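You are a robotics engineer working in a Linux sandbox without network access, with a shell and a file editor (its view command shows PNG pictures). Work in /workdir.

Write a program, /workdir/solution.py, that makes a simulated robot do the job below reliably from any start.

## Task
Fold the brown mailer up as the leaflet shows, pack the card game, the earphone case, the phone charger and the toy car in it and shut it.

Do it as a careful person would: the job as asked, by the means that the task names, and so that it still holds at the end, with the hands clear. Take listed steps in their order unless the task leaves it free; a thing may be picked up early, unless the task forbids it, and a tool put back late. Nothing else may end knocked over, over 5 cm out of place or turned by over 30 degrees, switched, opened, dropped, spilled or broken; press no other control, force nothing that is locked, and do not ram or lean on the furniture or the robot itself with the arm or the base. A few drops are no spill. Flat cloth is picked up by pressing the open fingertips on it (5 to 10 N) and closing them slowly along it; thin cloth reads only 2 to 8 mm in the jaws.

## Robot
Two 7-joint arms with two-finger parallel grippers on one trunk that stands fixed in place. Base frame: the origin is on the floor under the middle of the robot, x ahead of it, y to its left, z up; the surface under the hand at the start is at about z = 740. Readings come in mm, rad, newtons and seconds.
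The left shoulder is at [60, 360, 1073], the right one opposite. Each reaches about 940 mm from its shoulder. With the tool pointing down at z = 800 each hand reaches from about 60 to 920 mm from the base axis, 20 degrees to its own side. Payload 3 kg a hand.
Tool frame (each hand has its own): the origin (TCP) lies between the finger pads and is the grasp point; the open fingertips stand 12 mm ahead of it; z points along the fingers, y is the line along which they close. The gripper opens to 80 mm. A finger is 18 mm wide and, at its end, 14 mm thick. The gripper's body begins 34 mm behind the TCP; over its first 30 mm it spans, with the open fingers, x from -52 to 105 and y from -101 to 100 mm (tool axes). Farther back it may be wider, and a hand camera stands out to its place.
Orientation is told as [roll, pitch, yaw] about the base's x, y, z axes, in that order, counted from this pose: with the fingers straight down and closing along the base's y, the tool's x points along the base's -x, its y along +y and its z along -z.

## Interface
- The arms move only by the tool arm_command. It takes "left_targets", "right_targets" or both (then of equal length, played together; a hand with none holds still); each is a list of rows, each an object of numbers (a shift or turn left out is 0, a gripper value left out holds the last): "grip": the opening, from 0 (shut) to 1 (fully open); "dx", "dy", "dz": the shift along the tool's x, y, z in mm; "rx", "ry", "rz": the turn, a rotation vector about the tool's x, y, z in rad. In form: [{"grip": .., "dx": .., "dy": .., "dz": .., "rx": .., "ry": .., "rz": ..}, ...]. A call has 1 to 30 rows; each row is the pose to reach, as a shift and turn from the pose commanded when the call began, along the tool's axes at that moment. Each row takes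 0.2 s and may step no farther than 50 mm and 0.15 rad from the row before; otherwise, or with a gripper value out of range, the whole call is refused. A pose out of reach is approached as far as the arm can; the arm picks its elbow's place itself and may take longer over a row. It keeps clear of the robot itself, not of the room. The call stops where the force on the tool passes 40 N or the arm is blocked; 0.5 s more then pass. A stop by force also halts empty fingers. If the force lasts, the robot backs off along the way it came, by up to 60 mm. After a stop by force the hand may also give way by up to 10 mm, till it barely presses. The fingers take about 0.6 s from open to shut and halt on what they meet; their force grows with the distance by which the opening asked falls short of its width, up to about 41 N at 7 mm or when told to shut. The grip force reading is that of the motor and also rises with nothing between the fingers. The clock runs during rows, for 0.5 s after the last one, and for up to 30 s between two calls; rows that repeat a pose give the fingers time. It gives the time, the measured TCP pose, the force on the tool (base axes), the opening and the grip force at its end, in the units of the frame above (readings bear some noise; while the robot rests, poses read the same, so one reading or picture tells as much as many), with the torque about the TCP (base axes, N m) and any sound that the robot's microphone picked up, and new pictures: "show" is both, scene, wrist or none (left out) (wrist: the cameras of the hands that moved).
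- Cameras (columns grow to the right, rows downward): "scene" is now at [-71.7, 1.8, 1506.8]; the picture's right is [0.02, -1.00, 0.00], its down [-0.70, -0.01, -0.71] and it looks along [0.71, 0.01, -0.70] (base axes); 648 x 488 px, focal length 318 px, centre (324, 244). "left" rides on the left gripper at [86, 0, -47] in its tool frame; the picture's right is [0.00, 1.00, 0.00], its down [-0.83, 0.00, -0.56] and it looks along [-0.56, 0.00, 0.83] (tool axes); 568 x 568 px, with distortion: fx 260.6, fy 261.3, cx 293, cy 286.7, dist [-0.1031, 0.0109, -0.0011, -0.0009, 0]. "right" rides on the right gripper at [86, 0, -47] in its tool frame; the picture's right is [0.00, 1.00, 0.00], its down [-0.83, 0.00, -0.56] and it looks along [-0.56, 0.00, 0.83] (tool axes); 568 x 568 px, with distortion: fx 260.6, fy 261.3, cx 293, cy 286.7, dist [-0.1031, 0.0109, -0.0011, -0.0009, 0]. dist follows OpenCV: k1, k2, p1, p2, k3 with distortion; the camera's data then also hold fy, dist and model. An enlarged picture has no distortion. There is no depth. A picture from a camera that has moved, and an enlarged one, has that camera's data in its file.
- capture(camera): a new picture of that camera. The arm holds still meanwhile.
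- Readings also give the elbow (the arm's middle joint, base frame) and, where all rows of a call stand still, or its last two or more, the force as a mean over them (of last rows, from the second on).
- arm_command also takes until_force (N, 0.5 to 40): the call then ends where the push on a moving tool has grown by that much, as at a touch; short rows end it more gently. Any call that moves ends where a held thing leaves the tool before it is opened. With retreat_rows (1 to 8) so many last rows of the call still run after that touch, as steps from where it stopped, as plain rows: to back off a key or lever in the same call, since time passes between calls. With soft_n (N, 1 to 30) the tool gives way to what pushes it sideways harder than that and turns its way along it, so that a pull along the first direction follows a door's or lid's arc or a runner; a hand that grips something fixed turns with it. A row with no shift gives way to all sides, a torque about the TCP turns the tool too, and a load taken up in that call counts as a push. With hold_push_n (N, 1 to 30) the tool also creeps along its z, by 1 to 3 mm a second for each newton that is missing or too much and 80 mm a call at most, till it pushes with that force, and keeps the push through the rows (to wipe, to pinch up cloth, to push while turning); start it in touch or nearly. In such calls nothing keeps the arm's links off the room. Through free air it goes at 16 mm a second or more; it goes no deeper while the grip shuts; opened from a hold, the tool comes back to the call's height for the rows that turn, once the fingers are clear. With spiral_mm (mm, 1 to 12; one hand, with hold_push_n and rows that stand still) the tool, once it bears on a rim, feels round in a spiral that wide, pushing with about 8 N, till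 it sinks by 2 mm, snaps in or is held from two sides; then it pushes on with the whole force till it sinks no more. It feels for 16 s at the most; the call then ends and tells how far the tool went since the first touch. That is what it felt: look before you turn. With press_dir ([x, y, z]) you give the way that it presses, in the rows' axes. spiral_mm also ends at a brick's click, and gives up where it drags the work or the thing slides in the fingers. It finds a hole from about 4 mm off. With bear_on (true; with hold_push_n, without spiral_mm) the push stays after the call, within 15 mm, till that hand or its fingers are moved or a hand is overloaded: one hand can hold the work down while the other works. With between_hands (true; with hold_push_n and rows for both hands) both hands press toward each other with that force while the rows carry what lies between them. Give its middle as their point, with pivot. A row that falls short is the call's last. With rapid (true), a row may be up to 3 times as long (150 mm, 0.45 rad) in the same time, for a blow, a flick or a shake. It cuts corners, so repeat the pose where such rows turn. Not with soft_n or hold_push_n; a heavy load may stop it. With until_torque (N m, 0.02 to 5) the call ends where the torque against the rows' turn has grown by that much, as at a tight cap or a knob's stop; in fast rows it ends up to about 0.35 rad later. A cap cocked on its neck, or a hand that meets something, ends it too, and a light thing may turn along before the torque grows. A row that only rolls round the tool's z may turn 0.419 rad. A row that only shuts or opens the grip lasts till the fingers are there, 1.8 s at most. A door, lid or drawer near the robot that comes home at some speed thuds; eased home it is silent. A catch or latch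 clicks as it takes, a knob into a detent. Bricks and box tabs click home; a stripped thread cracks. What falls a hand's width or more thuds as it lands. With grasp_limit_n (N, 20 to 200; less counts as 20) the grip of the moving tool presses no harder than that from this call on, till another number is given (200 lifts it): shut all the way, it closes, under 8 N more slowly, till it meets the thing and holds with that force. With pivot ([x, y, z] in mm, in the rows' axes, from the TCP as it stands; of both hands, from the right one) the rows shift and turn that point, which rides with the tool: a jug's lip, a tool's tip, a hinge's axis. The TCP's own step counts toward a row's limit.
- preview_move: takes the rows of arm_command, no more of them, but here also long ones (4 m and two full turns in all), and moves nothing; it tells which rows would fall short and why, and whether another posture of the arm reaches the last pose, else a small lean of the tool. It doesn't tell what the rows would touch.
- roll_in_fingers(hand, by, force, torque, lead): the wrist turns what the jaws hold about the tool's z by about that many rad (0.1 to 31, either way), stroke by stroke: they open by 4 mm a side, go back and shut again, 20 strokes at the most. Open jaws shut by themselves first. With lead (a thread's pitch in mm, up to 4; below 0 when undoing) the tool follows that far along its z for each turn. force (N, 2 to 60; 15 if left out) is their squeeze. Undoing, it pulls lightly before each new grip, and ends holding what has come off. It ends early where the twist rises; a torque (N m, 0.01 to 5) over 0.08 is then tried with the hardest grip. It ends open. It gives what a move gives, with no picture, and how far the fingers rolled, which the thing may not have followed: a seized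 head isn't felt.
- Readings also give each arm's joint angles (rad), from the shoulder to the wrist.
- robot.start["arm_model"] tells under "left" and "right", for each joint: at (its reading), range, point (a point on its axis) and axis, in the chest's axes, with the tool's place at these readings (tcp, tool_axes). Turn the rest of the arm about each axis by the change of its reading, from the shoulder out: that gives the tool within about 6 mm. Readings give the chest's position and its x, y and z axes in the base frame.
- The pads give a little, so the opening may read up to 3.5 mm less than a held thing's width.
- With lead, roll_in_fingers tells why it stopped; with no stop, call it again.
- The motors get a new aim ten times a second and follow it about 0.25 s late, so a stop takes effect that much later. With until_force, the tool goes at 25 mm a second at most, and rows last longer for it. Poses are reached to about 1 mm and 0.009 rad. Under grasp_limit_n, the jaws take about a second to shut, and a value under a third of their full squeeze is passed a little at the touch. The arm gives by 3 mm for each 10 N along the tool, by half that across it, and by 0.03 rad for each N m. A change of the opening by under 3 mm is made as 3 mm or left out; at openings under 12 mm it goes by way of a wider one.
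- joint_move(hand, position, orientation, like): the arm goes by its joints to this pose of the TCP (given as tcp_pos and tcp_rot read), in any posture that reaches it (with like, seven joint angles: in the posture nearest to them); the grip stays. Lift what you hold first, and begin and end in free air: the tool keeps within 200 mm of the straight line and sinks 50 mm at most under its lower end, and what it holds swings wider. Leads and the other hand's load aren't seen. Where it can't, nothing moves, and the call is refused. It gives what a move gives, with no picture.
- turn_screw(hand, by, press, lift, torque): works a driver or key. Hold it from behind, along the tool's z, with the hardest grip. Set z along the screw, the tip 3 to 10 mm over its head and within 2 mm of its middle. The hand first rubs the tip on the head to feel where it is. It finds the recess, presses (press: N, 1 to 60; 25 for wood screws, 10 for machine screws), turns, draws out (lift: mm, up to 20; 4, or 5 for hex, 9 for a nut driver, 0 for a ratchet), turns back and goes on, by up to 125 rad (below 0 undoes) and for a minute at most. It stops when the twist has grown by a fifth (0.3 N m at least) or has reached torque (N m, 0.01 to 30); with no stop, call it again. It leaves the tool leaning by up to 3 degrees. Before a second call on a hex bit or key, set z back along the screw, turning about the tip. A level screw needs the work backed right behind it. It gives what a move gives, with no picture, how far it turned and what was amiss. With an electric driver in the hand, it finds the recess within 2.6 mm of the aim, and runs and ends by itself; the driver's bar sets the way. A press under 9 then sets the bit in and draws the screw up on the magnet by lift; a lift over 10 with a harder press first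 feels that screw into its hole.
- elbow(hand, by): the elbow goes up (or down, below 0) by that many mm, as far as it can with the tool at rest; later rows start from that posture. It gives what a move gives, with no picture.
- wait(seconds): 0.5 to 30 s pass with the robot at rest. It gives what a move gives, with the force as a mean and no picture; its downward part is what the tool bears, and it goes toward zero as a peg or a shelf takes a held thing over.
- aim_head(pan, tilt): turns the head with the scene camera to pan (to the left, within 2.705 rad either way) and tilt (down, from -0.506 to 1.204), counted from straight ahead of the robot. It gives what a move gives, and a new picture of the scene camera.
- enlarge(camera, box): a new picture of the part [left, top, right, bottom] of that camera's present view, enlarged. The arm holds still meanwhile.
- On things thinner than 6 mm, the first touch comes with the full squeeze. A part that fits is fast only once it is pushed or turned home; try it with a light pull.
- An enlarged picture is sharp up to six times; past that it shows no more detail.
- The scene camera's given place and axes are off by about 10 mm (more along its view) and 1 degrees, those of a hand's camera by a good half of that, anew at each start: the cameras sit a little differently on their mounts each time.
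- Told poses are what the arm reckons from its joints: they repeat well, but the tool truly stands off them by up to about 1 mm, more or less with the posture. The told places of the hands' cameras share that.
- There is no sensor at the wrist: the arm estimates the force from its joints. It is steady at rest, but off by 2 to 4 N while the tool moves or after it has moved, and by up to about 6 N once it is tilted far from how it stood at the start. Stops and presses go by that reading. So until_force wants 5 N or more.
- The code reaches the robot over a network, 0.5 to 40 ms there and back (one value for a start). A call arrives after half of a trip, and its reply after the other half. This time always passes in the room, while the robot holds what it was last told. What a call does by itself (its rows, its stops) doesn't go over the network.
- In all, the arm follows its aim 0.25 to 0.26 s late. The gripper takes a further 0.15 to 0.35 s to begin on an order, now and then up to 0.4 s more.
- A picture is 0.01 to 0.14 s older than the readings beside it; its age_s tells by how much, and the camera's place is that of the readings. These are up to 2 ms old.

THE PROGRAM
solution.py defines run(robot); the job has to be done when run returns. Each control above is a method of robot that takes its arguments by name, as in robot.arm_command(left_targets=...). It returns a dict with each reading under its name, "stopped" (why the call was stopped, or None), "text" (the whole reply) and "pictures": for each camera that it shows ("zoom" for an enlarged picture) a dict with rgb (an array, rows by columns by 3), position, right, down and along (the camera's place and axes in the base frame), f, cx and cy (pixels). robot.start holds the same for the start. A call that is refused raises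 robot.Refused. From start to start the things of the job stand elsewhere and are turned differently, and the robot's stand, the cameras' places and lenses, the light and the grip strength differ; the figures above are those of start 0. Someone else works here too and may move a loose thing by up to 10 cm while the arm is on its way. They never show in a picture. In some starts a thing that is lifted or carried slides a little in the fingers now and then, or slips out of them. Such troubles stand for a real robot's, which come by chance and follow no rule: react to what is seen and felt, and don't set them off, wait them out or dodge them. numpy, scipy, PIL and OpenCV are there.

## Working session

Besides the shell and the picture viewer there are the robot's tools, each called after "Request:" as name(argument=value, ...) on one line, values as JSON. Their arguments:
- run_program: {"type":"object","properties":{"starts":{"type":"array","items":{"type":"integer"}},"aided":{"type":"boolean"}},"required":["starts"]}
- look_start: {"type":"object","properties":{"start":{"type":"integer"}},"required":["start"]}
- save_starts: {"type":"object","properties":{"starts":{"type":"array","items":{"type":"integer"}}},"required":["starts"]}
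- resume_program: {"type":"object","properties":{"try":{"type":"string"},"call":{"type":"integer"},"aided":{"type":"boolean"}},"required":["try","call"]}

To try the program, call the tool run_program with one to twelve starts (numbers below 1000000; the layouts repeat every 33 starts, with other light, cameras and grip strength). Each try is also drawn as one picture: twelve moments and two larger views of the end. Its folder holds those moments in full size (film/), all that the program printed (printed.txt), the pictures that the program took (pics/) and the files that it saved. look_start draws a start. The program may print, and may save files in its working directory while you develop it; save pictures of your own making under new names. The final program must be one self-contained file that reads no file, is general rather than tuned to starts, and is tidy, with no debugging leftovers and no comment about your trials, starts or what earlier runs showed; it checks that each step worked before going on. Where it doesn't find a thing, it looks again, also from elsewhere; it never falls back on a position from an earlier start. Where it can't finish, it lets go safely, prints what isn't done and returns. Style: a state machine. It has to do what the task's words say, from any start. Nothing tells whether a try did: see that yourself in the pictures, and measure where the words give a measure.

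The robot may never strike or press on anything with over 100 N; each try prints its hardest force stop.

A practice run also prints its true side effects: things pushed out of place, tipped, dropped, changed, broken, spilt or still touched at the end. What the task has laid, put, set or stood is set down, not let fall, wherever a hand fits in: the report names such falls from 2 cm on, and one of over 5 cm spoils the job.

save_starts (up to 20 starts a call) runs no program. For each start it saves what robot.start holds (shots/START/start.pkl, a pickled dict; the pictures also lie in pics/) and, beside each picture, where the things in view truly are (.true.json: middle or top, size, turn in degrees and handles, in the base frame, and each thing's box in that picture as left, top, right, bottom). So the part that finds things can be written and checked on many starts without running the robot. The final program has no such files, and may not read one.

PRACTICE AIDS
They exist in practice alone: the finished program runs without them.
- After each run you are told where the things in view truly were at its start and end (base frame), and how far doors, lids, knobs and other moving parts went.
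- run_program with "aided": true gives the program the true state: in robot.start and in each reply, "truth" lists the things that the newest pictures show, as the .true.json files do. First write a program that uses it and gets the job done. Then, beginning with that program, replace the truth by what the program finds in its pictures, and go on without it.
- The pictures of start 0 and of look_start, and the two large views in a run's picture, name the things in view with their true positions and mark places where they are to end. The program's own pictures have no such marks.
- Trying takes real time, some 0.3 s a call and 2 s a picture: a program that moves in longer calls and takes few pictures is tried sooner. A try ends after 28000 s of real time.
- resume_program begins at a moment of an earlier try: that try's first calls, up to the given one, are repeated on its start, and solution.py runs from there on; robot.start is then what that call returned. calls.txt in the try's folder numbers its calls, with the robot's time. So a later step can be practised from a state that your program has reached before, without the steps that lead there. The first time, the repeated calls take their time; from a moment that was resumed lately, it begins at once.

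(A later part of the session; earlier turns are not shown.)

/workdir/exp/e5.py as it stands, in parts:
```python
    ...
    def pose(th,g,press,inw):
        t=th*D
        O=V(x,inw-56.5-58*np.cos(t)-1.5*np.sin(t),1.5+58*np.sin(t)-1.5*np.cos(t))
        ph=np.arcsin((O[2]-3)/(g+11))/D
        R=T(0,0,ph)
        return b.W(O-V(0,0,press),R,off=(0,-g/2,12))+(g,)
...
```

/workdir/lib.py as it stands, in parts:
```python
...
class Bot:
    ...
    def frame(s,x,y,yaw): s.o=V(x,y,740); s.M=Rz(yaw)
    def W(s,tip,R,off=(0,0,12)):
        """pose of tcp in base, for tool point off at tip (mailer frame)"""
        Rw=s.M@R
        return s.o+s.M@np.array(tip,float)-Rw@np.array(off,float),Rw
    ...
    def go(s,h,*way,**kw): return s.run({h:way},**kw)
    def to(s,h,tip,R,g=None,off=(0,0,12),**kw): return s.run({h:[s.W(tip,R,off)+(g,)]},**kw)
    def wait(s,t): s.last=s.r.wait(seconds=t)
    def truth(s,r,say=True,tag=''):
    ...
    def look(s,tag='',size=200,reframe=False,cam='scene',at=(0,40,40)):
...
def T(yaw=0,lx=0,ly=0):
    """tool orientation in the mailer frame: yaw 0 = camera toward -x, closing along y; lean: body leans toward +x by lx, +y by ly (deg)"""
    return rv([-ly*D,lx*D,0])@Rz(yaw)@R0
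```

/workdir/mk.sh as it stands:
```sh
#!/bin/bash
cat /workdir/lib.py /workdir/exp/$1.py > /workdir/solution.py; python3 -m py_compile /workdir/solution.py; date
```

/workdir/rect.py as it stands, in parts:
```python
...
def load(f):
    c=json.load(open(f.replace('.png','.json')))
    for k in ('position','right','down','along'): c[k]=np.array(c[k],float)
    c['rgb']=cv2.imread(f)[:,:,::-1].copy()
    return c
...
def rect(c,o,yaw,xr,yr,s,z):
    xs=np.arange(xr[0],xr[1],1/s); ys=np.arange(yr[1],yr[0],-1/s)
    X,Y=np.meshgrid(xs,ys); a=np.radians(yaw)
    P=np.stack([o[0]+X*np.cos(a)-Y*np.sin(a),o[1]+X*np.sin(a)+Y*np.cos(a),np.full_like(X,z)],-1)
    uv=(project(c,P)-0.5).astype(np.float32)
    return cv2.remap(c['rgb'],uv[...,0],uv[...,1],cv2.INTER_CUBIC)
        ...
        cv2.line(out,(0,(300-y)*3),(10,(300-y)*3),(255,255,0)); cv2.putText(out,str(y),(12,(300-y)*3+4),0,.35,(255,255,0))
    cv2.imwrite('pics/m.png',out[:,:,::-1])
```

Request:
run_program(starts=[1], aided=true)

```text
start 1: the program ran to its end; ended at 20 s after 19 calls; force stops 0; side effects: none; picture: runs/012_start1/film.png
truly, at the start (base frame, mm): brown mailer middle [601.0, 210.0, 741.0], turned -100.0 degrees; card game middle [588.0, -143.0, 753.0], turned 113.0 degrees; brown mailer inside top [605.0, 210.0, 743.0], turned -100.0 degrees; earphone case middle [627.0, -212.0, 755.0], turned -156.0 degrees; phone charger middle [714.0, -170.0, 755.0], turned -162.0 degrees; toy car middle [678.0, -95.0, 754.0], turned -146.0 degrees; lost property tray middle [653.0, -154.0, 748.0], turned 118.0 degrees; brown mailer front wall middle [517.0, 225.0, 741.0], turned to 0.0 degrees (shut 90.0, open 0.0); brown mailer right front ear middle [498.0, 112.0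, 741.0], turned to -0.0 degrees (shut 90.0, open 0.0); brown mailer right outer wall middle [579.0, 90.0, 741.0], turned to -0.0 degrees (shut 90.0, open 0.0); brown mailer right wall top middle [573.0, 58.0, 741.0], turned to 0.0 degrees (shut 90.0, open 0.0); brown mailer left front ear middle [538.0, 338.0, 741.0], turned to -0.0 degrees (shut 90.0, open 0.0); brown mailer back wall middle [685.0, 195.0, 741.0], turned to -0.0 degrees (shut 90.0, open 0.0); brown mailer right inner wall middle [568.0, 26.0, 741.0], turned to 0.0 degrees (shut 90.0, open 0.0); brown mailer left outer wall middle [622.0, 331.0, 741.0], turned to -0.0 degrees (shut 90.0, open 0.0); brown mailer right back ear middle [663.0, 82.0, 741.0], turned to 0.0 degrees (shut 90.0, open 0.0)
truly, at the end (base frame, mm): brown mailer middle [603.0, 209.0, 742.0], turned -100.0 degrees; card game middle [588.0, -143.0, 753.0], turned 113.0 degrees; brown mailer inside top [607.0, 209.0, 743.0], turned -100.0 degrees; earphone case middle [627.0, -212.0, 755.0], turned -156.0 degrees; phone charger middle [714.0, -170.0, 755.0], turned -162.0 degrees; toy car middle [678.0, -95.0, 754.0], turned -146.0 degrees; brown mailer front wall middle [519.0, 224.0, 742.0], turned to -0.0 degrees (shut 90.0, open 0.0); brown mailer back wall middle [687.0, 194.0, 742.0], turned to 0.0 degrees (shut 90.0, open 0.0); brown mailer left front ear middle [540.0, 337.0, 742.0], turned to 0.0 degrees (shut 90.0, open 0.0); brown mailer left outer wall middle [624.0, 330.0, 742.0], turned to 0.0 degrees (shut 90.0, open 0.0); brown mailer left back ear middle [706.0, 308.0, 742.0], turned to 0.0 degrees (shut 90.0, open 0.0); brown mailer right outer wall middle [581.0, 89.0, 742.0], turned to -0.0 degrees (shut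 90.0, open 0.0); brown mailer right front ear middle [500.0, 111.0, 742.0], turned to 0.0 degrees (shut 90.0, open 0.0); brown mailer right back ear middle [665.0, 82.0, 742.0], turned to 0.0 degrees (shut 90.0, open 0.0); brown mailer left wall top middle [630.0, 362.0, 742.0], turned to -0.0 degrees (shut 90.0, open 0.0); brown mailer lid middle [769.0, 180.0, 741.0], turned to 0.0 degrees (shut 90.0, open 0.0)
truly, parts that move: brown mailer front wall turns from 90 (shut) to 0 (open) degrees: 0 at the start, 0 to 0 on the way, -0 at the end; brown mailer right front ear turns from 90 (shut) to 0 (open) degrees: -0 at the start, -0 to -0 on the way, 0 at the end; brown mailer right outer wall turns from 90 (shut) to 0 (open) degrees: -0 at the start, -0 to -0 on the way, -0 at the end; brown mailer right wall top turns from 90 (shut) to 0 (open) degrees: 0 at the start, 0 to 0 on the way, 0 at the end; brown mailer left front ear turns from 90 (shut) to 0 (open) degrees: -0 at the start, -0 to -0 on the way, 0 at the end; brown mailer back wall turns from 90 (shut) to 0 (open) degrees: -0 at the start, -0 to -0 on the way, 0 at the end; brown mailer right inner wall turns from 90 (shut) to 0 (open) degrees: 0 at the start, 0 to 0 on the way, 0 at the end; brown mailer left outer wall turns from 90 (shut) to 0 (open) degrees: -0 at the start, -0 to -0 on the way, 0 at the end
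   OFF right 91.7 0.035
   OFF left 22.2 0.004
   TXT ['right hand out of reach, approached as far as the arm can: row 1 (row 1: the arm is stretched; short by 6.0 mm and 0.035 rad)']
   OFF right 91.0 0.026
   OFF left 23.7 0.004
   TXT ['right hand out of reach, approached as far as the arm can: row 4 (row 4: the arm would meet the other arm; short by 5.0 mm and 0.0 rad)']
 t=10 r tip[-8.5 24.1 82.8] F[-0.3 -0.9  0.6] g69.9 l tip[ -24.9 -171.6   23.7] F[ 0.2 -1.7  0.6] g80.0
 t=13 l tip[ -25.4 -166.9    2.5] F[-2.9 -2.1  6.9] g79.8
   TXT ["left hand out of reach, approached as far as the arm can: row 1 (row 1: the arm would meet the robot's body; short by 0.0 mm and 0.0 rad)"]
 t=13 l tip[ -25.4 -165.1    2.3] F[-1.4 -3.1  6.6] g79.6
   TXT ["left hand out of reach, approached as far as the arm can: row 1 (row 1: the arm would meet the robot's body; short by 1.0 mm and 0.0 rad)"]
 t=14 l tip[ -25.4 -163.9    2.5] F[-2.3 -2.6  7.9] g79.6
  TRUTH 20 ([604.0, 209.0, 742.0], -100.0, 0) Lo=0 Lt=-0 Ro=0 F=-0 B=0 lid=0 LFe=0 RFe=0 LBe=0 RBe=0
  TRUTH  ([603.0, 209.0, 742.0], -100.0, 0) Lo=0 Lt=-0 Ro=-0 F=-0 B=0 lid=0 LFe=0 RFe=0 LBe=0 RBe=0
 t=17 l tip[ -25.  -170.7    0.3] F[-2.1 -5.7  6.3] g79.3
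   TXT ["left hand out of reach, approached as far as the arm can: row 1 (row 1: the arm would meet the robot's body; short by 0.0 mm and 0.0 rad)"]
 t=18 l tip[ -25.  -170.7    0.2] F[-2.1 -5.5  5.9] g79.3
   TXT ["left hand out of reach, approached as far as the arm can: row 1 (row 1: the arm would meet the robot's body; short by 1.0 mm and 0.0 rad)"]
 t=18 l tip[ -25.  -170.7    0.2] F[-2.1 -5.5  5.9] g79.3
  TRUTH 20 ([603.0, 209.0, 742.0], -100.0, 0) Lo=0 Lt=-0 Ro=-0 F=-0 B=0 lid=0 LFe=0 RFe=0 LBe=0 RBe=0
  TRUTH  ([603.0, 209.0, 742.0], -100.0, 0) Lo=0 Lt=-0 Ro=-0 F=-0 B=0 lid=0 LFe=0 RFe=0 LBe=0 RBe=0
```

```bash
cd /workdir && cat > exp/e7.py <<'EOF'
def run(robot):
    b=Bot(robot); b.truth(robot.start,say=False); b.frame(*b.pose['centre'][:2],b.pose['yaw'])
    P,H='right','left'
    Rp=T(0); x=-25; Rh=T(270,0,18); off=(0,54,12)
    b.run({P:[b.W((x,-200,130),Rp,off)+(80,)],H:[b.W((-15,35,100),Rh)+(70,)]},say=False)
    b.run({H:[b.W((-15,35,14),Rh)],P:[b.W((x,-121,8),Rp,off)]},say=False)
    b.run({H:[b.W((-15,35,-5),Rh)],P:[b.W((x,-121,0),Rp,off)]},step=6)
    for pre,drift in ((4,.15),(7,.3)):
        b.to(P,(x,-114.5+pre,0.2),Rp,off=off,step=3)
        arc=lambda a:b.W((x,-56.5+pre-58*np.cos(a*D)+drift*min(a,10),0.2+58*np.sin(a*D)),Rp,off)
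        b.go(P,*[arc(a) for a in (1.5,3,5,7,10,13,16,20)])
        a=b.look('20')
        if a.get('F',0)>10: break
        b.to(P,(x,-124,8),Rp,off=off,say=False)
        b.look('',reframe=True)
        b.to(P,(x,-121,0),Rp,off=off,step=5,say=False)
    else: return
    b.go(P,*[arc(a) for a in (25,30,35,40,45)])
    b.look('45')
    b.to(P,(x,-125,35),Rp,off=off,step=8,say=False); a=b.look('rel')
    b.wait(2); a=b.look('rel')
EOF
./mk.sh e7
```

```text
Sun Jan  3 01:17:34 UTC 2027
```

Request:
run_program(starts=[3], aided=true)

```text
start 3: the program ran to its end; ended at 15 s after 13 calls; force stops 0; side effects: parcel is still touched; picture: runs/013_start3/film.png
truly, at the start (base frame, mm): brown mailer middle [608.0, 56.0, 741.0], turned 3.0 degrees; card game middle [704.0, -373.0, 753.0], turned -151.0 degrees; brown mailer inside top [608.0, 60.0, 743.0], turned 3.0 degrees; earphone case middle [769.0, -326.0, 755.0], turned -60.0 degrees; phone charger middle [717.0, -245.0, 755.0], turned -66.0 degrees; toy car middle [646.0, -288.0, 754.0], turned -50.0 degrees; brown mailer back wall middle [603.0, 142.0, 741.0], turned to -0.0 degrees (shut 90.0, open 0.0); brown mailer lid middle [598.0, 225.0, 741.0], turned to -0.0 degrees (shut 90.0, open 0.0); brown mailer left back ear middle [488.0, 133.0, 741.0], turned to 0.0 degrees (shut 90.0, open 0.0); brown mailer right back ear middle [718.0, 147.0, 741.0], turned to 0.0 degrees (shut 90.0, open 0.0); brown mailer left outer wall middle [486.0, 49.0, 741.0], turned to -0.0 degrees (shut 90.0, open 0.0); brown mailer right outer wall middle [730.0, 64.0, 741.0], turned to -0.0 degrees (shut 90.0, open 0.0); brown mailer front wall middle [613.0, -29.0, 741.0], turned to 0.0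 degrees (shut 90.0, open 0.0); brown mailer left lid wing middle [495.0, 220.0, 741.0], turned to 0.0 degrees (shut 90.0, open 0.0); brown mailer right lid wing middle [701.0, 233.0, 741.0], turned to 0.0 degrees (shut 90.0, open 0.0); brown mailer left wall top middle [453.0, 47.0, 741.0], turned to -0.0 degrees (shut 90.0, open 0.0)
truly, at the end (base frame, mm): brown mailer middle [609.0, 57.0, 741.0], turned 4.0 degrees; card game middle [704.0, -373.0, 753.0], turned -151.0 degrees; brown mailer inside top [609.0, 61.0, 743.0], turned 4.0 degrees; earphone case middle [769.0, -326.0, 755.0], turned -60.0 degrees; phone charger middle [717.0, -245.0, 755.0], turned -66.0 degrees; toy car middle [646.0, -288.0, 754.0], turned -50.0 degrees; brown mailer back wall middle [604.0, 143.0, 742.0], turned to 0.0 degrees (shut 90.0, open 0.0); brown mailer front wall middle [614.0, -26.0, 750.0], turned to 17.9 degrees (shut 90.0, open 0.0); brown mailer left back ear middle [489.0, 134.0, 742.0], turned to 0.0 degrees (shut 90.0, open 0.0); brown mailer left outer wall middle [487.0, 50.0, 742.0], turned to 0.6 degrees (shut 90.0, open 0.0); brown mailer lid middle [598.0, 226.0, 742.0], turned to -0.0 degrees (shut 90.0, open 0.0); brown mailer left front ear middle [499.0, -33.0, 750.0], turned to 0.0 degrees (shut 90.0, open 0.0); brown mailer right back ear middle [718.0, 148.0, 742.0], turned to 0.0 degrees (shut 90.0, open 0.0); brown mailer right outer wall middle [731.0, 65.0, 742.0], turned to 0.6 degrees (shut 90.0, open 0.0); brown mailer left wall top middle [454.0, 48.0, 742.0], turned to -0.0 degrees (shut 90.0, open 0.0); brown mailer left lid wing middle [495.0, 221.0, 742.0], turned to 0.0 degrees (shut 90.0, open 0.0)
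truly, parts that move: brown mailer back wall turns from 90 (shut) to 0 (open) degrees: -0 at the start, -0 to 1.7 on the way, 0 at the end; brown mailer lid turns from 90 (shut) to 0 (open) degrees: -0 at the start, -0 to -0 on the way, -0 at the end; brown mailer left back ear turns from 90 (shut) to 0 (open) degrees: 0 at the start, 0 to 0 on the way, 0 at the end; brown mailer right back ear turns from 90 (shut) to 0 (open) degrees: 0 at the start, 0 to 0 on the way, 0 at the end; brown mailer left outer wall turns from 90 (shut) to 0 (open) degrees: -0 at the start, -0 to 0.6 on the way, 0.6 at the end; brown mailer right outer wall turns from 90 (shut) to 0 (open) degrees: -0 at the start, -0 to 0.6 on the way, 0.6 at the end; brown mailer front wall turns from 90 (shut) to 0 (open) degrees: 0 at the start, 0 to 45.2 on the way, 17.9 at the end; brown mailer left lid wing turns from 90 (shut) to 0 (open) degrees: 0 at the start, 0 to 0 on the way, 0 at the end
 t=6 l tip[-15.1  35.3   5.3] F[-7.1  3.8 24.6] g70.3 r tip[ -25.4 -175.1    1. ] F[-0.5  0.2  0.8] g79.9
 t=7 r tip[ -25.5 -167.6    0.8] F[-2.  -7.9  3. ] g79.0
 t=9 r tip[ -25.3 -164.7   18.4] F[ -1.4 -10.8  -1.4] g78.7
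  TRUTH 20 ([608.0, 57.0, 743.0], 4.0, 2) Lo=0 Lt=0 Ro=0 F=12 B=2 lid=-0 LFe=0 LBe=0 RBe=0 Lw=0
 t=11 r tip[ -24.8 -149.8   42. ] F[-1.9 -8.3  2.7] g79.0
  TRUTH 45 ([609.0, 57.0, 741.0], 4.0, 0) Lo=1 Lt=0 Ro=1 F=45 B=0 lid=-0 LFe=0 LBe=0 RBe=0 Lw=0
  TRUTH rel ([609.0, 57.0, 741.0], 4.0, 0) Lo=1 Lt=-0 Ro=1 F=18 B=0 lid=-0 LFe=0 LBe=0 RBe=0 Lw=0
  TRUTH rel ([609.0, 57.0, 741.0], 4.0, 0) Lo=1 Lt=-0 Ro=1 F=18 B=0 lid=-0 LFe=0 LBe=0 RBe=0 Lw=0
```

```bash
cd /workdir
cat > exp/e8.py <<'EOF'
def run(robot):
    b=Bot(robot); b.frame(609,57,3.7)
    P='right'; x=62; R=T(90,0,-30); off=(-9,0,12)
    def c(th,r=42): 
        t=th*D; return b.W((x,-56.5-r*np.cos(t)-1.5*np.sin(t),1.5+r*np.sin(t)-1.5*np.cos(t)),R,off)
    b.go(P,b.W((x,-150,70),T(0))+(0,),b.W((x,-150,70),R,off),b.W((x,-130,15),R,off),say=False)
    b.go(P,b.W((x,-105,14),R,off),b.W((x,-90,24),R,off),step=8)
    prev=50
    for th in (70,90,105,120,140,160):
        b.go(P,*[c(a) for a in np.linspace(prev,th,max(2,int((th-prev)/10)+1))],tag=th)
        b.look(th)
        back=max(th-65,30)
        b.go(P,*[c(a) for a in np.linspace(th,back,6)][1:],say=False)
        b.look('rel'); prev=back
    b.wait(5); b.look('rel')
EOF
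./mk.sh e8
```

```text
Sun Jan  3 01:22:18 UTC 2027
```

Request:
resume_program(try="runs/013_start3", call=13, aided=true)

```text
start 3: the program ran to its end; ended at 49 s after 29 calls; force stops 1, the hardest at 46 N; side effects: parcel is still touched; parcel front is still touched; picture: runs/014_start3/film.png
truly, at the start (base frame, mm): brown mailer middle [608.0, 56.0, 741.0], turned 3.0 degrees; card game middle [704.0, -373.0, 753.0], turned -151.0 degrees; brown mailer inside top [608.0, 60.0, 743.0], turned 3.0 degrees; earphone case middle [769.0, -326.0, 755.0], turned -60.0 degrees; phone charger middle [717.0, -245.0, 755.0], turned -66.0 degrees; toy car middle [646.0, -288.0, 754.0], turned -50.0 degrees; brown mailer back wall middle [603.0, 142.0, 741.0], turned to -0.0 degrees (shut 90.0, open 0.0); brown mailer lid middle [598.0, 225.0, 741.0], turned to -0.0 degrees (shut 90.0, open 0.0); brown mailer left back ear middle [488.0, 133.0, 741.0], turned to 0.0 degrees (shut 90.0, open 0.0); brown mailer right back ear middle [718.0, 147.0, 741.0], turned to 0.0 degrees (shut 90.0, open 0.0); brown mailer left outer wall middle [486.0, 49.0, 741.0], turned to -0.0 degrees (shut 90.0, open 0.0); brown mailer right outer wall middle [730.0, 64.0, 741.0], turned to -0.0 degrees (shut 90.0, open 0.0); brown mailer front wall middle [613.0, -29.0, 741.0], turned to 0.0 degrees (shut 90.0, open 0.0); brown mailer left lid wing middle [495.0, 220.0, 741.0], turned to 0.0 degrees (shut 90.0, open 0.0); brown mailer right lid wing middle [701.0, 233.0, 741.0], turned to 0.0 degrees (shut 90.0, open 0.0); brown mailer left wall top middle [453.0, 47.0, 741.0], turned to -0.0 degrees (shut 90.0, open 0.0)
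truly, at the end (base frame, mm): brown mailer middle [612.0, 61.0, 741.0], turned 5.0 degrees; card game middle [704.0, -370.0, 753.0], turned -151.0 degrees; brown mailer inside top [612.0, 65.0, 743.0], turned 5.0 degrees; earphone case middle [769.0, -323.0, 755.0], turned -60.0 degrees; phone charger middle [717.0, -242.0, 755.0], turned -66.0 degrees; toy car middle [646.0, -286.0, 754.0], turned -50.0 degrees; brown mailer back wall middle [604.0, 146.0, 741.0], turned to -0.0 degrees (shut 90.0, open 0.0); brown mailer front wall middle [617.0, 3.0, 770.0], turned to 87.0 degrees (shut 90.0, open 0.0); brown mailer right front ear middle [732.0, 13.0, 769.0], turned to -1.1 degrees (shut 90.0, open 0.0); brown mailer right outer wall middle [734.0, 72.0, 742.0], turned to 0.2 degrees (shut 90.0, open 0.0); brown mailer left back ear middle [490.0, 134.0, 742.0], turned to 0.4 degrees (shut 90.0, open 0.0); brown mailer left outer wall middle [490.0, 49.0, 742.0], turned to 0.1 degrees (shut 90.0, open 0.0); brown mailer right wall top middle [766.0, 75.0, 742.0], turned to -0.0 degrees (shut 90.0, open 0.0); brown mailer lid middle [597.0, 229.0, 742.0], turned to 0.0 degrees (shut 90.0, open 0.0); brown mailer left front ear middle [503.0, -8.0, 769.0], turned to -1.1 degrees (shut 90.0, open 0.0); brown mailer right back ear middle [719.0, 155.0, 742.0], turned to 0.1 degrees (shut 90.0, open 0.0)
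truly, parts that move: brown mailer back wall turns from 90 (shut) to 0 (open) degrees: -0 at the start, -0 to 10.3 on the way, -0 at the end; brown mailer lid turns from 90 (shut) to 0 (open) degrees: -0 at the start, -0 to -0 on the way, 0 at the end; brown mailer left back ear turns from 90 (shut) to 0 (open) degrees: 0 at the start, 0 to 0.4 on the way, 0.4 at the end; brown mailer right back ear turns from 90 (shut) to 0 (open) degrees: 0 at the start, 0 to 0.1 on the way, 0.1 at the end; brown mailer left outer wall turns from 90 (shut) to 0 (open) degrees: -0 at the start, -0 to 2.2 on the way, 0.1 at the end; brown mailer right outer wall turns from 90 (shut) to 0 (open) degrees: -0 at the start, -0 to 1.8 on the way, 0.2 at the end; brown mailer front wall turns from 90 (shut) to 0 (open) degrees: 0 at the start, 0 to 135.8 on the way, 87 at the end; brown mailer left lid wing turns from 90 (shut) to 0 (open) degrees: 0 at the start, 0 to 0 on the way, 0 at the end
 t=21 r tip[  62.4 -100.7   19.3] F[-0.  -5.1  0. ] g0.0
70 t=22 r tip[ 62.2 -82.6  35. ] F[-2.5 -3.4 -1.6] g0.0
  TRUTH 70 ([609.0, 58.0, 743.0], 4.0, 2) Lo=1 Lt=-0 Ro=0 Rt=-0 F=61 B=2 lid=-0 RFe=-0 LBe=0 RBe=0
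  TRUTH rel ([610.0, 58.0, 741.0], 4.0, 0) Lo=1 Lt=-0 Ro=0 Rt=-0 F=37 B=0 lid=-0 RFe=-0 LBe=0 RBe=0
90 t=26 r tip[ 63.4 -69.6  38.8] F[-0.1 -6.6 -1.9] g0.0
  TRUTH 90 ([610.0, 59.0, 752.0], 4.0, 10) Lo=2 Lt=-0 Ro=2 Rt=-0 F=62 B=10 lid=-0 RFe=-0 LBe=0 RBe=0
  TRUTH rel ([610.0, 58.0, 741.0], 4.0, 0) Lo=1 Lt=-0 Ro=1 Rt=-0 F=37 B=0 lid=-0 RFe=-0 LBe=0 RBe=0
105 t=30 r tip[ 63.1 -56.8  38.8] F[-0.5 -3.6  0.3] g0.0
  TRUTH 105 ([610.0, 58.0, 741.0], 4.0, 0) Lo=1 Ro=1 Rt=-0 F=100 B=-0 lid=0 LFe=-0 RFe=-0 LBe=0 RBe=0
  TRUTH rel ([610.0, 58.0, 741.0], 4.0, 0) Lo=1 Lt=-0 Ro=1 Rt=-0 F=49 B=-0 lid=0 RFe=-0 LBe=0 RBe=0
120 t=34 r tip[ 63.  -46.6  35.8] F[-0.2 -4.   2. ] g0.0
  TRUTH 120 ([610.0, 58.0, 741.0], 4.0, 0) Lo=1 Ro=1 Rt=-0 F=115 B=0 lid=0 LFe=-0 RFe=-0 LBe=0 RBe=0
  TRUTH rel ([610.0, 58.0, 741.0], 4.0, 0) Lo=1 Lt=-0 Ro=1 Rt=-0 F=57 B=-0 lid=0 RFe=-0 LBe=0 RBe=0
140 t=38 r tip[ 62.3 -34.2  27.7] F[-2.4 -4.   3.4] g0.0
  TRUTH 140 ([610.0, 58.0, 741.0], 4.0, 0) Lo=0 Ro=0 Rt=-0 Ri=-0 F=135 B=-0 lid=0 LFe=-1 RFe=-1 LBe=0
  TRUTH rel ([610.0, 58.0, 741.0], 4.0, 0) Lo=0 Ro=0 Rt=-0 F=72 B=-0 lid=0 LFe=-1 RFe=-1 LBe=0 RBe=0
   TXT ['stops so far: 1, the hardest at 46 N', 'stopped in row 9 (left hand): the force on the tool passed its limit at 46 N (the readings are from after the stop); the commanded pose is now the measured one']
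160 t=42 r tip[ 64.3 -30.6  27.4] F[-1.2 -2.   5.8] g0.0
  TRUTH 160 ([612.0, 60.0, 741.0], 5.0, 0) Lo=0 Ro=0 Rt=-0 Ri=-0 F=136 B=0 lid=0 LFe=-2 RFe=-2 LBe=0
   TXT ['stops so far: 1, the hardest at 46 N']
  TRUTH rel ([612.0, 61.0, 741.0], 5.0, 0) Lo=0 Ro=0 Rt=-0 F=87 B=0 lid=0 LFe=-1 RFe=-1 LBe=0 RBe=0
  TRUTH rel ([612.0, 61.0, 741.0], 5.0, 0) Lo=0 Ro=0 Rt=-0 F=87 B=-0 lid=0 LFe=-1 RFe=-1 LBe=0 RBe=0
```

```bash
cd /workdir && cat > exp/e8.py <<'EOF'
def run(robot):
    b=Bot(robot); b.frame(609,57,3.7)
    P='right'; x=50; R=T(90,0,-30); off=(-9,0,12)
    def c(th,r=42): 
        t=th*D; return b.W((x,-56.5-r*np.cos(t)-1.5*np.sin(t),1.5+r*np.sin(t)-1.5*np.cos(t)),R,off)
    out=b.W((x,-122,15),R,off)
    b.go(P,b.W((x,-150,70),T(0))+(0,),b.W((x,-140,70),R,off),out,say=False)
    for th in (75,100,120,138,138):
        b.go(P,b.W((x,-105,14),R,off),b.W((x,-90,24),R,off),*[c(a) for a in np.linspace(60,th,max(2,int((th-60)/12)+1))],step=10,tag=th)
        if th==138 and 'once' in dir(b): b.wait(6)
        if th==138: b.once=1
        b.look(th)
        b.go(P,*[c(a) for a in np.linspace(th,50,4)][1:],out,step=20,say=False)
        b.look('rel')
    b.wait(5); b.look('rel')
EOF
./mk.sh e8
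```

```text
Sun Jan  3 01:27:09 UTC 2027
```

Request:
resume_program(try="runs/013_start3", call=13, aided=true)

```text
start 3: the program ran to its end; ended at 54 s after 25 calls; force stops 1, the hardest at 41 N; side effects: parcel is still touched; picture: runs/015_start3/film.png
truly, at the start (base frame, mm): brown mailer middle [608.0, 56.0, 741.0], turned 3.0 degrees; card game middle [704.0, -373.0, 753.0], turned -151.0 degrees; brown mailer inside top [608.0, 60.0, 743.0], turned 3.0 degrees; earphone case middle [769.0, -326.0, 755.0], turned -60.0 degrees; phone charger middle [717.0, -245.0, 755.0], turned -66.0 degrees; toy car middle [646.0, -288.0, 754.0], turned -50.0 degrees; brown mailer back wall middle [603.0, 142.0, 741.0], turned to -0.0 degrees (shut 90.0, open 0.0); brown mailer lid middle [598.0, 225.0, 741.0], turned to -0.0 degrees (shut 90.0, open 0.0); brown mailer left back ear middle [488.0, 133.0, 741.0], turned to 0.0 degrees (shut 90.0, open 0.0); brown mailer right back ear middle [718.0, 147.0, 741.0], turned to 0.0 degrees (shut 90.0, open 0.0); brown mailer left outer wall middle [486.0, 49.0, 741.0], turned to -0.0 degrees (shut 90.0, open 0.0); brown mailer right outer wall middle [730.0, 64.0, 741.0], turned to -0.0 degrees (shut 90.0, open 0.0); brown mailer front wall middle [613.0, -29.0, 741.0], turned to 0.0 degrees (shut 90.0, open 0.0); brown mailer left lid wing middle [495.0, 220.0, 741.0], turned to 0.0 degrees (shut 90.0, open 0.0); brown mailer right lid wing middle [701.0, 233.0, 741.0], turned to 0.0 degrees (shut 90.0, open 0.0); brown mailer left wall top middle [453.0, 47.0, 741.0], turned to -0.0 degrees (shut 90.0, open 0.0)
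truly, at the end (base frame, mm): brown mailer middle [606.0, 74.0, 741.0], turned 7.0 degrees; card game middle [704.0, -373.0, 753.0], turned -151.0 degrees; brown mailer inside top [606.0, 78.0, 743.0], turned 7.0 degrees; earphone case middle [769.0, -326.0, 755.0], turned -60.0 degrees; phone charger middle [717.0, -245.0, 755.0], turned -66.0 degrees; toy car middle [646.0, -288.0, 754.0], turned -50.0 degrees; brown mailer back wall middle [597.0, 159.0, 741.0], turned to -0.0 degrees (shut 90.0, open 0.0); brown mailer front wall middle [616.0, -9.0, 751.0], turned to 19.4 degrees (shut 90.0, open 0.0); brown mailer right front ear middle [730.0, 5.0, 751.0], turned to -0.0 degrees (shut 90.0, open 0.0); brown mailer left outer wall middle [485.0, 60.0, 742.0], turned to 0.4 degrees (shut 90.0, open 0.0); brown mailer left back ear middle [483.0, 145.0, 742.0], turned to 0.0 degrees (shut 90.0, open 0.0); brown mailer right outer wall middle [728.0, 88.0, 742.0], turned to 0.3 degrees (shut 90.0, open 0.0); brown mailer right back ear middle [711.0, 171.0, 742.0], turned to 0.0 degrees (shut 90.0, open 0.0); brown mailer left wall top middle [453.0, 56.0, 742.0], turned to -0.0 degrees (shut 90.0, open 0.0); brown mailer left front ear middle [502.0, -21.0, 751.0], turned to -0.0 degrees (shut 90.0, open 0.0); brown mailer lid middle [587.0, 243.0, 741.0], turned to 0.0 degrees (shut 90.0, open 0.0)
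truly, parts that move: brown mailer back wall turns from 90 (shut) to 0 (open) degrees: -0 at the start, -0 to 0.6 on the way, -0 at the end; brown mailer lid turns from 90 (shut) to 0 (open) degrees: -0 at the start, -0 to 0.1 on the way, 0 at the end; brown mailer left back ear turns from 90 (shut) to 0 (open) degrees: 0 at the start, 0 to 0 on the way, 0 at the end; brown mailer right back ear turns from 90 (shut) to 0 (open) degrees: 0 at the start, 0 to 0 on the way, 0 at the end; brown mailer left outer wall turns from 90 (shut) to 0 (open) degrees: -0 at the start, -0 to 0.6 on the way, 0.4 at the end; brown mailer right outer wall turns from 90 (shut) to 0 (open) degrees: -0 at the start, -0 to 0.6 on the way, 0.3 at the end; brown mailer front wall turns from 90 (shut) to 0 (open) degrees: 0 at the start, 0 to 22.4 on the way, 19.4 at the end; brown mailer left lid wing turns from 90 (shut) to 0 (open) degrees: 0 at the start, 0 to 0 on the way, 0 at the end
   TXT ['stops so far: 1, the hardest at 41 N', 'stopped in row 5 (left hand): the force on the tool passed its limit at 41 N (the readings are from after the stop); the commanded pose is now the measured one']
75 t=20 r tip[  50.4 -110.9   13.2] F[-0.2  1.2 -0.2] g0.0
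  TRUTH 75 ([609.0, 60.0, 742.0], 4.0, 1) Lo=0 Lt=0 Ro=0 F=22 B=1 lid=0 LFe=-0 RFe=-0 LBe=0 RBe=0
   TXT ['stops so far: 1, the hardest at 41 N']
  TRUTH rel ([606.0, 72.0, 741.0], 6.0, 0) Lo=0 Lt=0 Ro=0 F=19 B=-0 lid=0 LFe=-0 RFe=-0 LBe=0 RBe=0
   TXT ['stops so far: 1, the hardest at 41 N']
100 t=25 r tip[ 51.  -59.   38.2] F[-0.7 -0.7  0.1] g0.0
  TRUTH 100 ([606.0, 74.0, 742.0], 7.0, 0) Lo=0 Lt=0 Ro=0 Rt=-0 F=19 B=-0 LFe=-0 RFe=-0 LBe=0 RBe=0
   TXT ['stops so far: 1, the hardest at 41 N']
  TRUTH rel ([606.0, 74.0, 741.0], 7.0, 0) Lo=0 Lt=0 Ro=0 F=19 B=-0 lid=0 LFe=-0 RFe=-0 LBe=0 RBe=0
   TXT ['stops so far: 1, the hardest at 41 N']
120 t=29 r tip[ 50.8 -44.6  33.7] F[ 0.1 -0.6 -0.1] g0.0
  TRUTH 120 ([606.0, 74.0, 741.0], 7.0, 0) Lo=0 Lt=0 Ro=0 Rt=-0 F=19 B=-0 LFe=-0 RFe=-0 LBe=0 RBe=0
   TXT ['stops so far: 1, the hardest at 41 N']
  TRUTH rel ([606.0, 74.0, 742.0], 7.0, 0) Lo=0 Lt=0 Ro=0 F=19 B=-0 lid=0 LFe=-0 RFe=-0 LBe=0 RBe=0
   TXT ['stops so far: 1, the hardest at 41 N']
138 t=34 r tip[ 51.2 -34.5  25.6] F[-0.4  0.3 -0.5] g0.0
  TRUTH 138 ([606.0, 74.0, 742.0], 7.0, 0) Lo=0 Lt=0 Ro=0 Rt=-0 F=19 B=-0 LFe=-0 RFe=-0 LBe=0 RBe=0
   TXT ['stops so far: 1, the hardest at 41 N']
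  TRUTH rel ([606.0, 74.0, 741.0], 7.0, 0) Lo=0 Lt=0 Ro=0 F=19 B=-0 lid=0 LFe=-0 RFe=-0 LBe=0 RBe=0
   TXT ['stops so far: 1, the hardest at 41 N']
138 t=40 r tip[ 50.4 -34.7  25.2] F[-2.6  1.1  0.9] g0.0
  TRUTH 138 ([606.0, 74.0, 741.0], 7.0, 0) Lo=0 Lt=-0 Ro=0 Rt=-0 F=19 B=-0 LFe=-0 RFe=-0 LBe=0 RBe=0
   TXT ['stops so far: 1, the hardest at 41 N']
  TRUTH rel ([606.0, 74.0, 741.0], 7.0, 0) Lo=0 Lt=-0 Ro=0 F=19 B=-0 lid=0 LFe=-0 RFe=-0 LBe=0 RBe=0
  TRUTH rel ([606.0, 74.0, 741.0], 7.0, 0) Lo=0 Lt=-0 Ro=0 F=19 B=-0 lid=0 LFe=-0 RFe=-0 LBe=0 RBe=0
```

```bash
cd /workdir && cat > exp/e8.py <<'EOF'
def run(robot):
    b=Bot(robot); b.frame(609,57,3.7)
    P='right'; x=50; R=T(90,0,-30); off=(-9,0,12)
    def c(th,r=47): 
        t=th*D
        if th<=60:
            return b.W((x,-56.5-58*np.cos(t)-1.5*np.sin(t)+5+1,1.5+58*np.sin(t)-1.5*np.cos(t)-8.7),R,off)
        return b.W((x,-56.5-r*np.cos(t)-1.5*np.sin(t)+3,1.5+r*np.sin(t)-1.5*np.cos(t)),R,off)
    out=b.W((x,-120,11),R,off)
    b.go(P,b.W((x,-150,70),T(0))+(0,),b.W((x,-140,70),R,off),out,say=False)
    rest=18
    for k,th in enumerate((70,95,115,135,135)):
        b.go(P,*[c(a) for a in np.linspace(rest,th,max(2,int((th-rest)/8)+1))],step=12,tag=th)
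        if b.last['stopped']: return
        if k==4: b.wait(6)
        b.look(th)
        b.go(P,*[c(a) for a in np.linspace(th,25,5)][1:],out,step=20,say=False)
        rest=b.look('rel')['F']
    b.wait(5); b.look('rel')
EOF
./mk.sh e8
```

```text
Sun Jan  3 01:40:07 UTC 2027
```

Request:
resume_program(try="runs/013_start3", call=13, aided=true)

```text
start 3: the program ran to its end; ended at 56 s after 25 calls; force stops 0; side effects: parcel is still touched; picture: runs/016_start3/film.png
truly, at the start (base frame, mm): brown mailer middle [608.0, 56.0, 741.0], turned 3.0 degrees; card game middle [704.0, -373.0, 753.0], turned -151.0 degrees; brown mailer inside top [608.0, 60.0, 743.0], turned 3.0 degrees; earphone case middle [769.0, -326.0, 755.0], turned -60.0 degrees; phone charger middle [717.0, -245.0, 755.0], turned -66.0 degrees; toy car middle [646.0, -288.0, 754.0], turned -50.0 degrees; brown mailer back wall middle [603.0, 142.0, 741.0], turned to -0.0 degrees (shut 90.0, open 0.0); brown mailer lid middle [598.0, 225.0, 741.0], turned to -0.0 degrees (shut 90.0, open 0.0); brown mailer left back ear middle [488.0, 133.0, 741.0], turned to 0.0 degrees (shut 90.0, open 0.0); brown mailer right back ear middle [718.0, 147.0, 741.0], turned to 0.0 degrees (shut 90.0, open 0.0); brown mailer left outer wall middle [486.0, 49.0, 741.0], turned to -0.0 degrees (shut 90.0, open 0.0); brown mailer right outer wall middle [730.0, 64.0, 741.0], turned to -0.0 degrees (shut 90.0, open 0.0); brown mailer front wall middle [613.0, -29.0, 741.0], turned to 0.0 degrees (shut 90.0, open 0.0); brown mailer left lid wing middle [495.0, 220.0, 741.0], turned to 0.0 degrees (shut 90.0, open 0.0); brown mailer right lid wing middle [701.0, 233.0, 741.0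], turned to 0.0 degrees (shut 90.0, open 0.0); brown mailer left wall top middle [453.0, 47.0, 741.0], turned to -0.0 degrees (shut 90.0, open 0.0)
truly, at the end (base frame, mm): brown mailer middle [610.0, 57.0, 741.0], turned 4.0 degrees; card game middle [704.0, -376.0, 753.0], turned -151.0 degrees; brown mailer inside top [609.0, 61.0, 743.0], turned 4.0 degrees; earphone case middle [769.0, -329.0, 755.0], turned -60.0 degrees; phone charger middle [718.0, -248.0, 755.0], turned -66.0 degrees; toy car middle [647.0, -292.0, 754.0], turned -50.0 degrees; brown mailer back wall middle [604.0, 143.0, 742.0], turned to 0.0 degrees (shut 90.0, open 0.0); brown mailer front wall middle [614.0, -5.0, 770.0], turned to 79.2 degrees (shut 90.0, open 0.0); brown mailer right front ear middle [728.0, 3.0, 769.0], turned to -1.4 degrees (shut 90.0, open 0.0); brown mailer left back ear middle [490.0, 134.0, 742.0], turned to 0.0 degrees (shut 90.0, open 0.0); brown mailer left outer wall middle [487.0, 49.0, 742.0], turned to 0.1 degrees (shut 90.0, open 0.0); brown mailer lid middle [599.0, 226.0, 742.0], turned to -0.0 degrees (shut 90.0, open 0.0); brown mailer right back ear middle [719.0, 149.0, 742.0], turned to 0.0 degrees (shut 90.0, open 0.0); brown mailer left front ear middle [499.0, -12.0, 769.0], turned to -1.4 degrees (shut 90.0, open 0.0); brown mailer right outer wall middle [732.0, 65.0, 742.0], turned to 0.1 degrees (shut 90.0, open 0.0); brown mailer left wall top middle [455.0, 47.0, 742.0], turned to -0.0 degrees (shut 90.0, open 0.0)
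truly, parts that move: brown mailer back wall turns from 90 (shut) to 0 (open) degrees: -0 at the start, -0 to -0 on the way, 0 at the end; brown mailer lid turns from 90 (shut) to 0 (open) degrees: -0 at the start, -0 to -0 on the way, -0 at the end; brown mailer left back ear turns from 90 (shut) to 0 (open) degrees: 0 at the start, 0 to 0 on the way, 0 at the end; brown mailer right back ear turns from 90 (shut) to 0 (open) degrees: 0 at the start, 0 to 0 on the way, 0 at the end; brown mailer left outer wall turns from 90 (shut) to 0 (open) degrees: -0 at the start, -0 to 0.6 on the way, 0.1 at the end; brown mailer right outer wall turns from 90 (shut) to 0 (open) degrees: -0 at the start, -0 to 0.6 on the way, 0.1 at the end; brown mailer front wall turns from 90 (shut) to 0 (open) degrees: 0 at the start, 0 to 135.2 on the way, 79.2 at the end; brown mailer left lid wing turns from 90 (shut) to 0 (open) degrees: 0 at the start, 0 to 0 on the way, 0 at the end
70 t=21 r tip[ 50.8 -81.4  40.7] F[-0.7 -4.8 -0.6] g0.0
  TRUTH 70 ([609.0, 57.0, 742.0], 4.0, 0) Lo=1 Ro=1 Rt=-0 F=70 B=0 lid=-0 LFe=-0 RFe=-0 LBe=0 RBe=0
  TRUTH rel ([609.0, 57.0, 741.0], 4.0, 0) Lo=1 Lt=-0 Ro=1 F=32 B=0 lid=-0 LFe=-0 RFe=-0 LBe=0 RBe=0
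95 t=26 r tip[ 49.6 -59.9  45.2] F[-0.9 -4.3  0.2] g0.0
  TRUTH 95 ([609.0, 57.0, 741.0], 4.0, 0) Lo=1 Ro=1 Rt=-0 F=96 B=0 lid=-0 LFe=-0 RFe=-0 LBe=0 RBe=0
  TRUTH rel ([609.0, 57.0, 741.0], 4.0, 0) Lo=1 Lt=-0 Ro=1 F=46 B=0 lid=-0 LFe=-0 RFe=-0 LBe=0 RBe=0
115 t=30 r tip[ 50.1 -43.6  41.1] F[-1.3 -2.3  2.4] g0.0
  TRUTH 115 ([609.0, 57.0, 741.0], 4.0, 0) Lo=1 Ro=1 Rt=-0 F=117 B=0 lid=-0 LFe=-0 RFe=-0 LBe=0 RBe=0
  TRUTH rel ([609.0, 57.0, 741.0], 4.0, 0) Lo=1 Lt=-0 Ro=1 F=57 B=0 lid=-0 LFe=-0 RFe=-0 LBe=0 RBe=0
135 t=35 r tip[ 50.8 -30.7  32.7] F[-0.5 -5.4  1.3] g0.0
  TRUTH 135 ([609.0, 57.0, 741.0], 4.0, 0) Lo=0 Ro=0 Rt=-0 F=135 B=0 lid=-0 LFe=-1 RFe=-1 LBe=0 RBe=0
  TRUTH rel ([609.0, 57.0, 741.0], 4.0, 0) Lo=0 Lt=-0 Ro=0 F=68 B=0 lid=-0 LFe=-1 RFe=-1 LBe=0 RBe=0
135 t=41 r tip[ 50.2 -31.1  32. ] F[-0.1 -5.4  1.6] g0.0
  TRUTH 135 ([610.0, 57.0, 741.0], 4.0, 0) Lo=0 Ro=0 Rt=-0 F=135 B=0 lid=-0 LFe=-2 RFe=-2 LBe=0 RBe=0
  TRUTH rel ([610.0, 57.0, 741.0], 4.0, 0) Lo=0 Lt=-0 Ro=0 F=79 B=0 lid=-0 LFe=-1 RFe=-1 LBe=0 RBe=0
  TRUTH rel ([610.0, 57.0, 741.0], 4.0, 0) Lo=0 Lt=-0 Ro=0 F=79 B=0 lid=-0 LFe=-1 RFe=-1 LBe=0 RBe=0
```

```bash
cd /workdir
cat > top.py <<'EOF'
import numpy as np,cv2,json
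from rect import *
W=np.zeros((4*330,5*320,3),np.uint8)
for s in range(20):
    c=load(f'shots/{s}/pics/000_scene.png')
    im=rect(c,(0,0),-90,(-800,480),(300,1200),.25,741)
    im=np.ascontiguousarray(im)
    for x in range(400,1200,200): cv2.line(im,(0,int((1200-x)/4)),(8,int((1200-x)/4)),(255,255,0))
    cv2.line(im,(200,215),(200,225),(255,255,0))
    cv2.circle(im,(290,285),197,(0,255,255),1)
    cv2.putText(im,str(s),(2,12),0,.5,(255,255,0))
    W[(s//5)*230:(s//5)*230+225,(s%5)*320:(s%5)*320+320]=im
cv2.imwrite('pics/m.png',W[:920,:,::-1])
EOF
python3 top.py
```

```text
(no output)
```

View /workdir/pics/m.png

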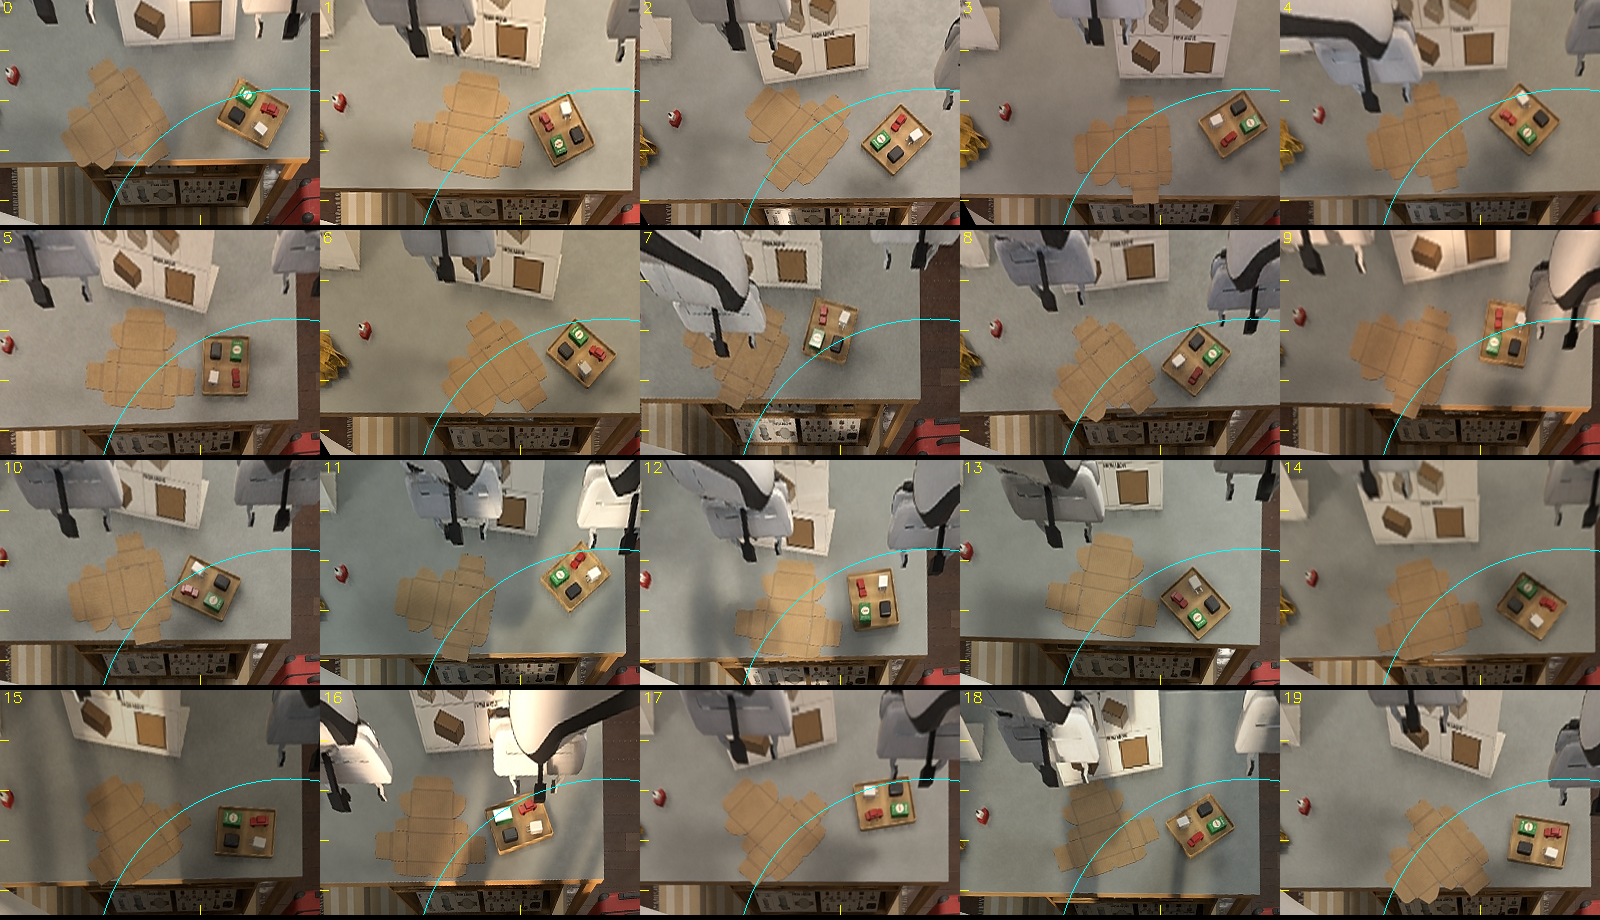

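```bash
cd /workdir
cat > exp/e9.py <<'EOF'
def run(robot):
    b=Bot(robot); b.truth(robot.start,say=False); b.frame(*b.pose['centre'][:2],3.3)
    P,H='left','right'
    Rp=T(0); x=0; Rh=T(90,0,-18); off=(0,-14,12)
    b.run({P:[b.W((x,285,80),Rp,off)+(0,)],H:[b.W((0,-38,100),Rh)+(70,)]},say=False)
    b.run({H:[b.W((0,-38,14),Rh)],P:[b.W((x,283,8),Rp,off)]},say=False)
    b.run({H:[b.W((0,-38,-3),Rh)],P:[b.W((x,283,0),Rp,off)]},step=6)
    b.to(P,(x,273.5,0.2),Rp,off=off,step=3)
    arc=lambda a:b.W((x,56.5+(217-min(a,10)*.1-a*.03)*np.cos(a*D),0.2+(217-a*.1)*np.sin(a*D)),Rp,off)
    b.go(P,*[arc(a) for a in (.5,1,2,3,5,7,10,13,16,20)])
    a=b.look('20',size=260)
    if a.get('B',0)<8: return
    b.go(P,*[arc(a) for a in range(25,75,5)])
    b.look('70',size=260)
    b.go(P,*[arc(a) for a in range(60,20,-10)],b.W((x,300,100),Rp,off),say=False)
    b.look('rel',size=260)
    R=T(90)
    b.go(P,b.W((x,300,190),R)+(60,),b.W((x,225,190),R),b.W((x,238,120),R),b.W((x,245,60),R),b.W((x,245,8),R),step=25)
    b.look('down',size=260)
    b.to(P,(x,245,-6),R,step=5)
    for y in (225,190,150):
        b.to(P,(x,y,-6),R,step=8)
        b.look(y,size=260)
        if b.last['stopped']: break
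EOF
./mk.sh e9
```

```text
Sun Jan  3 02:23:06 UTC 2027
```

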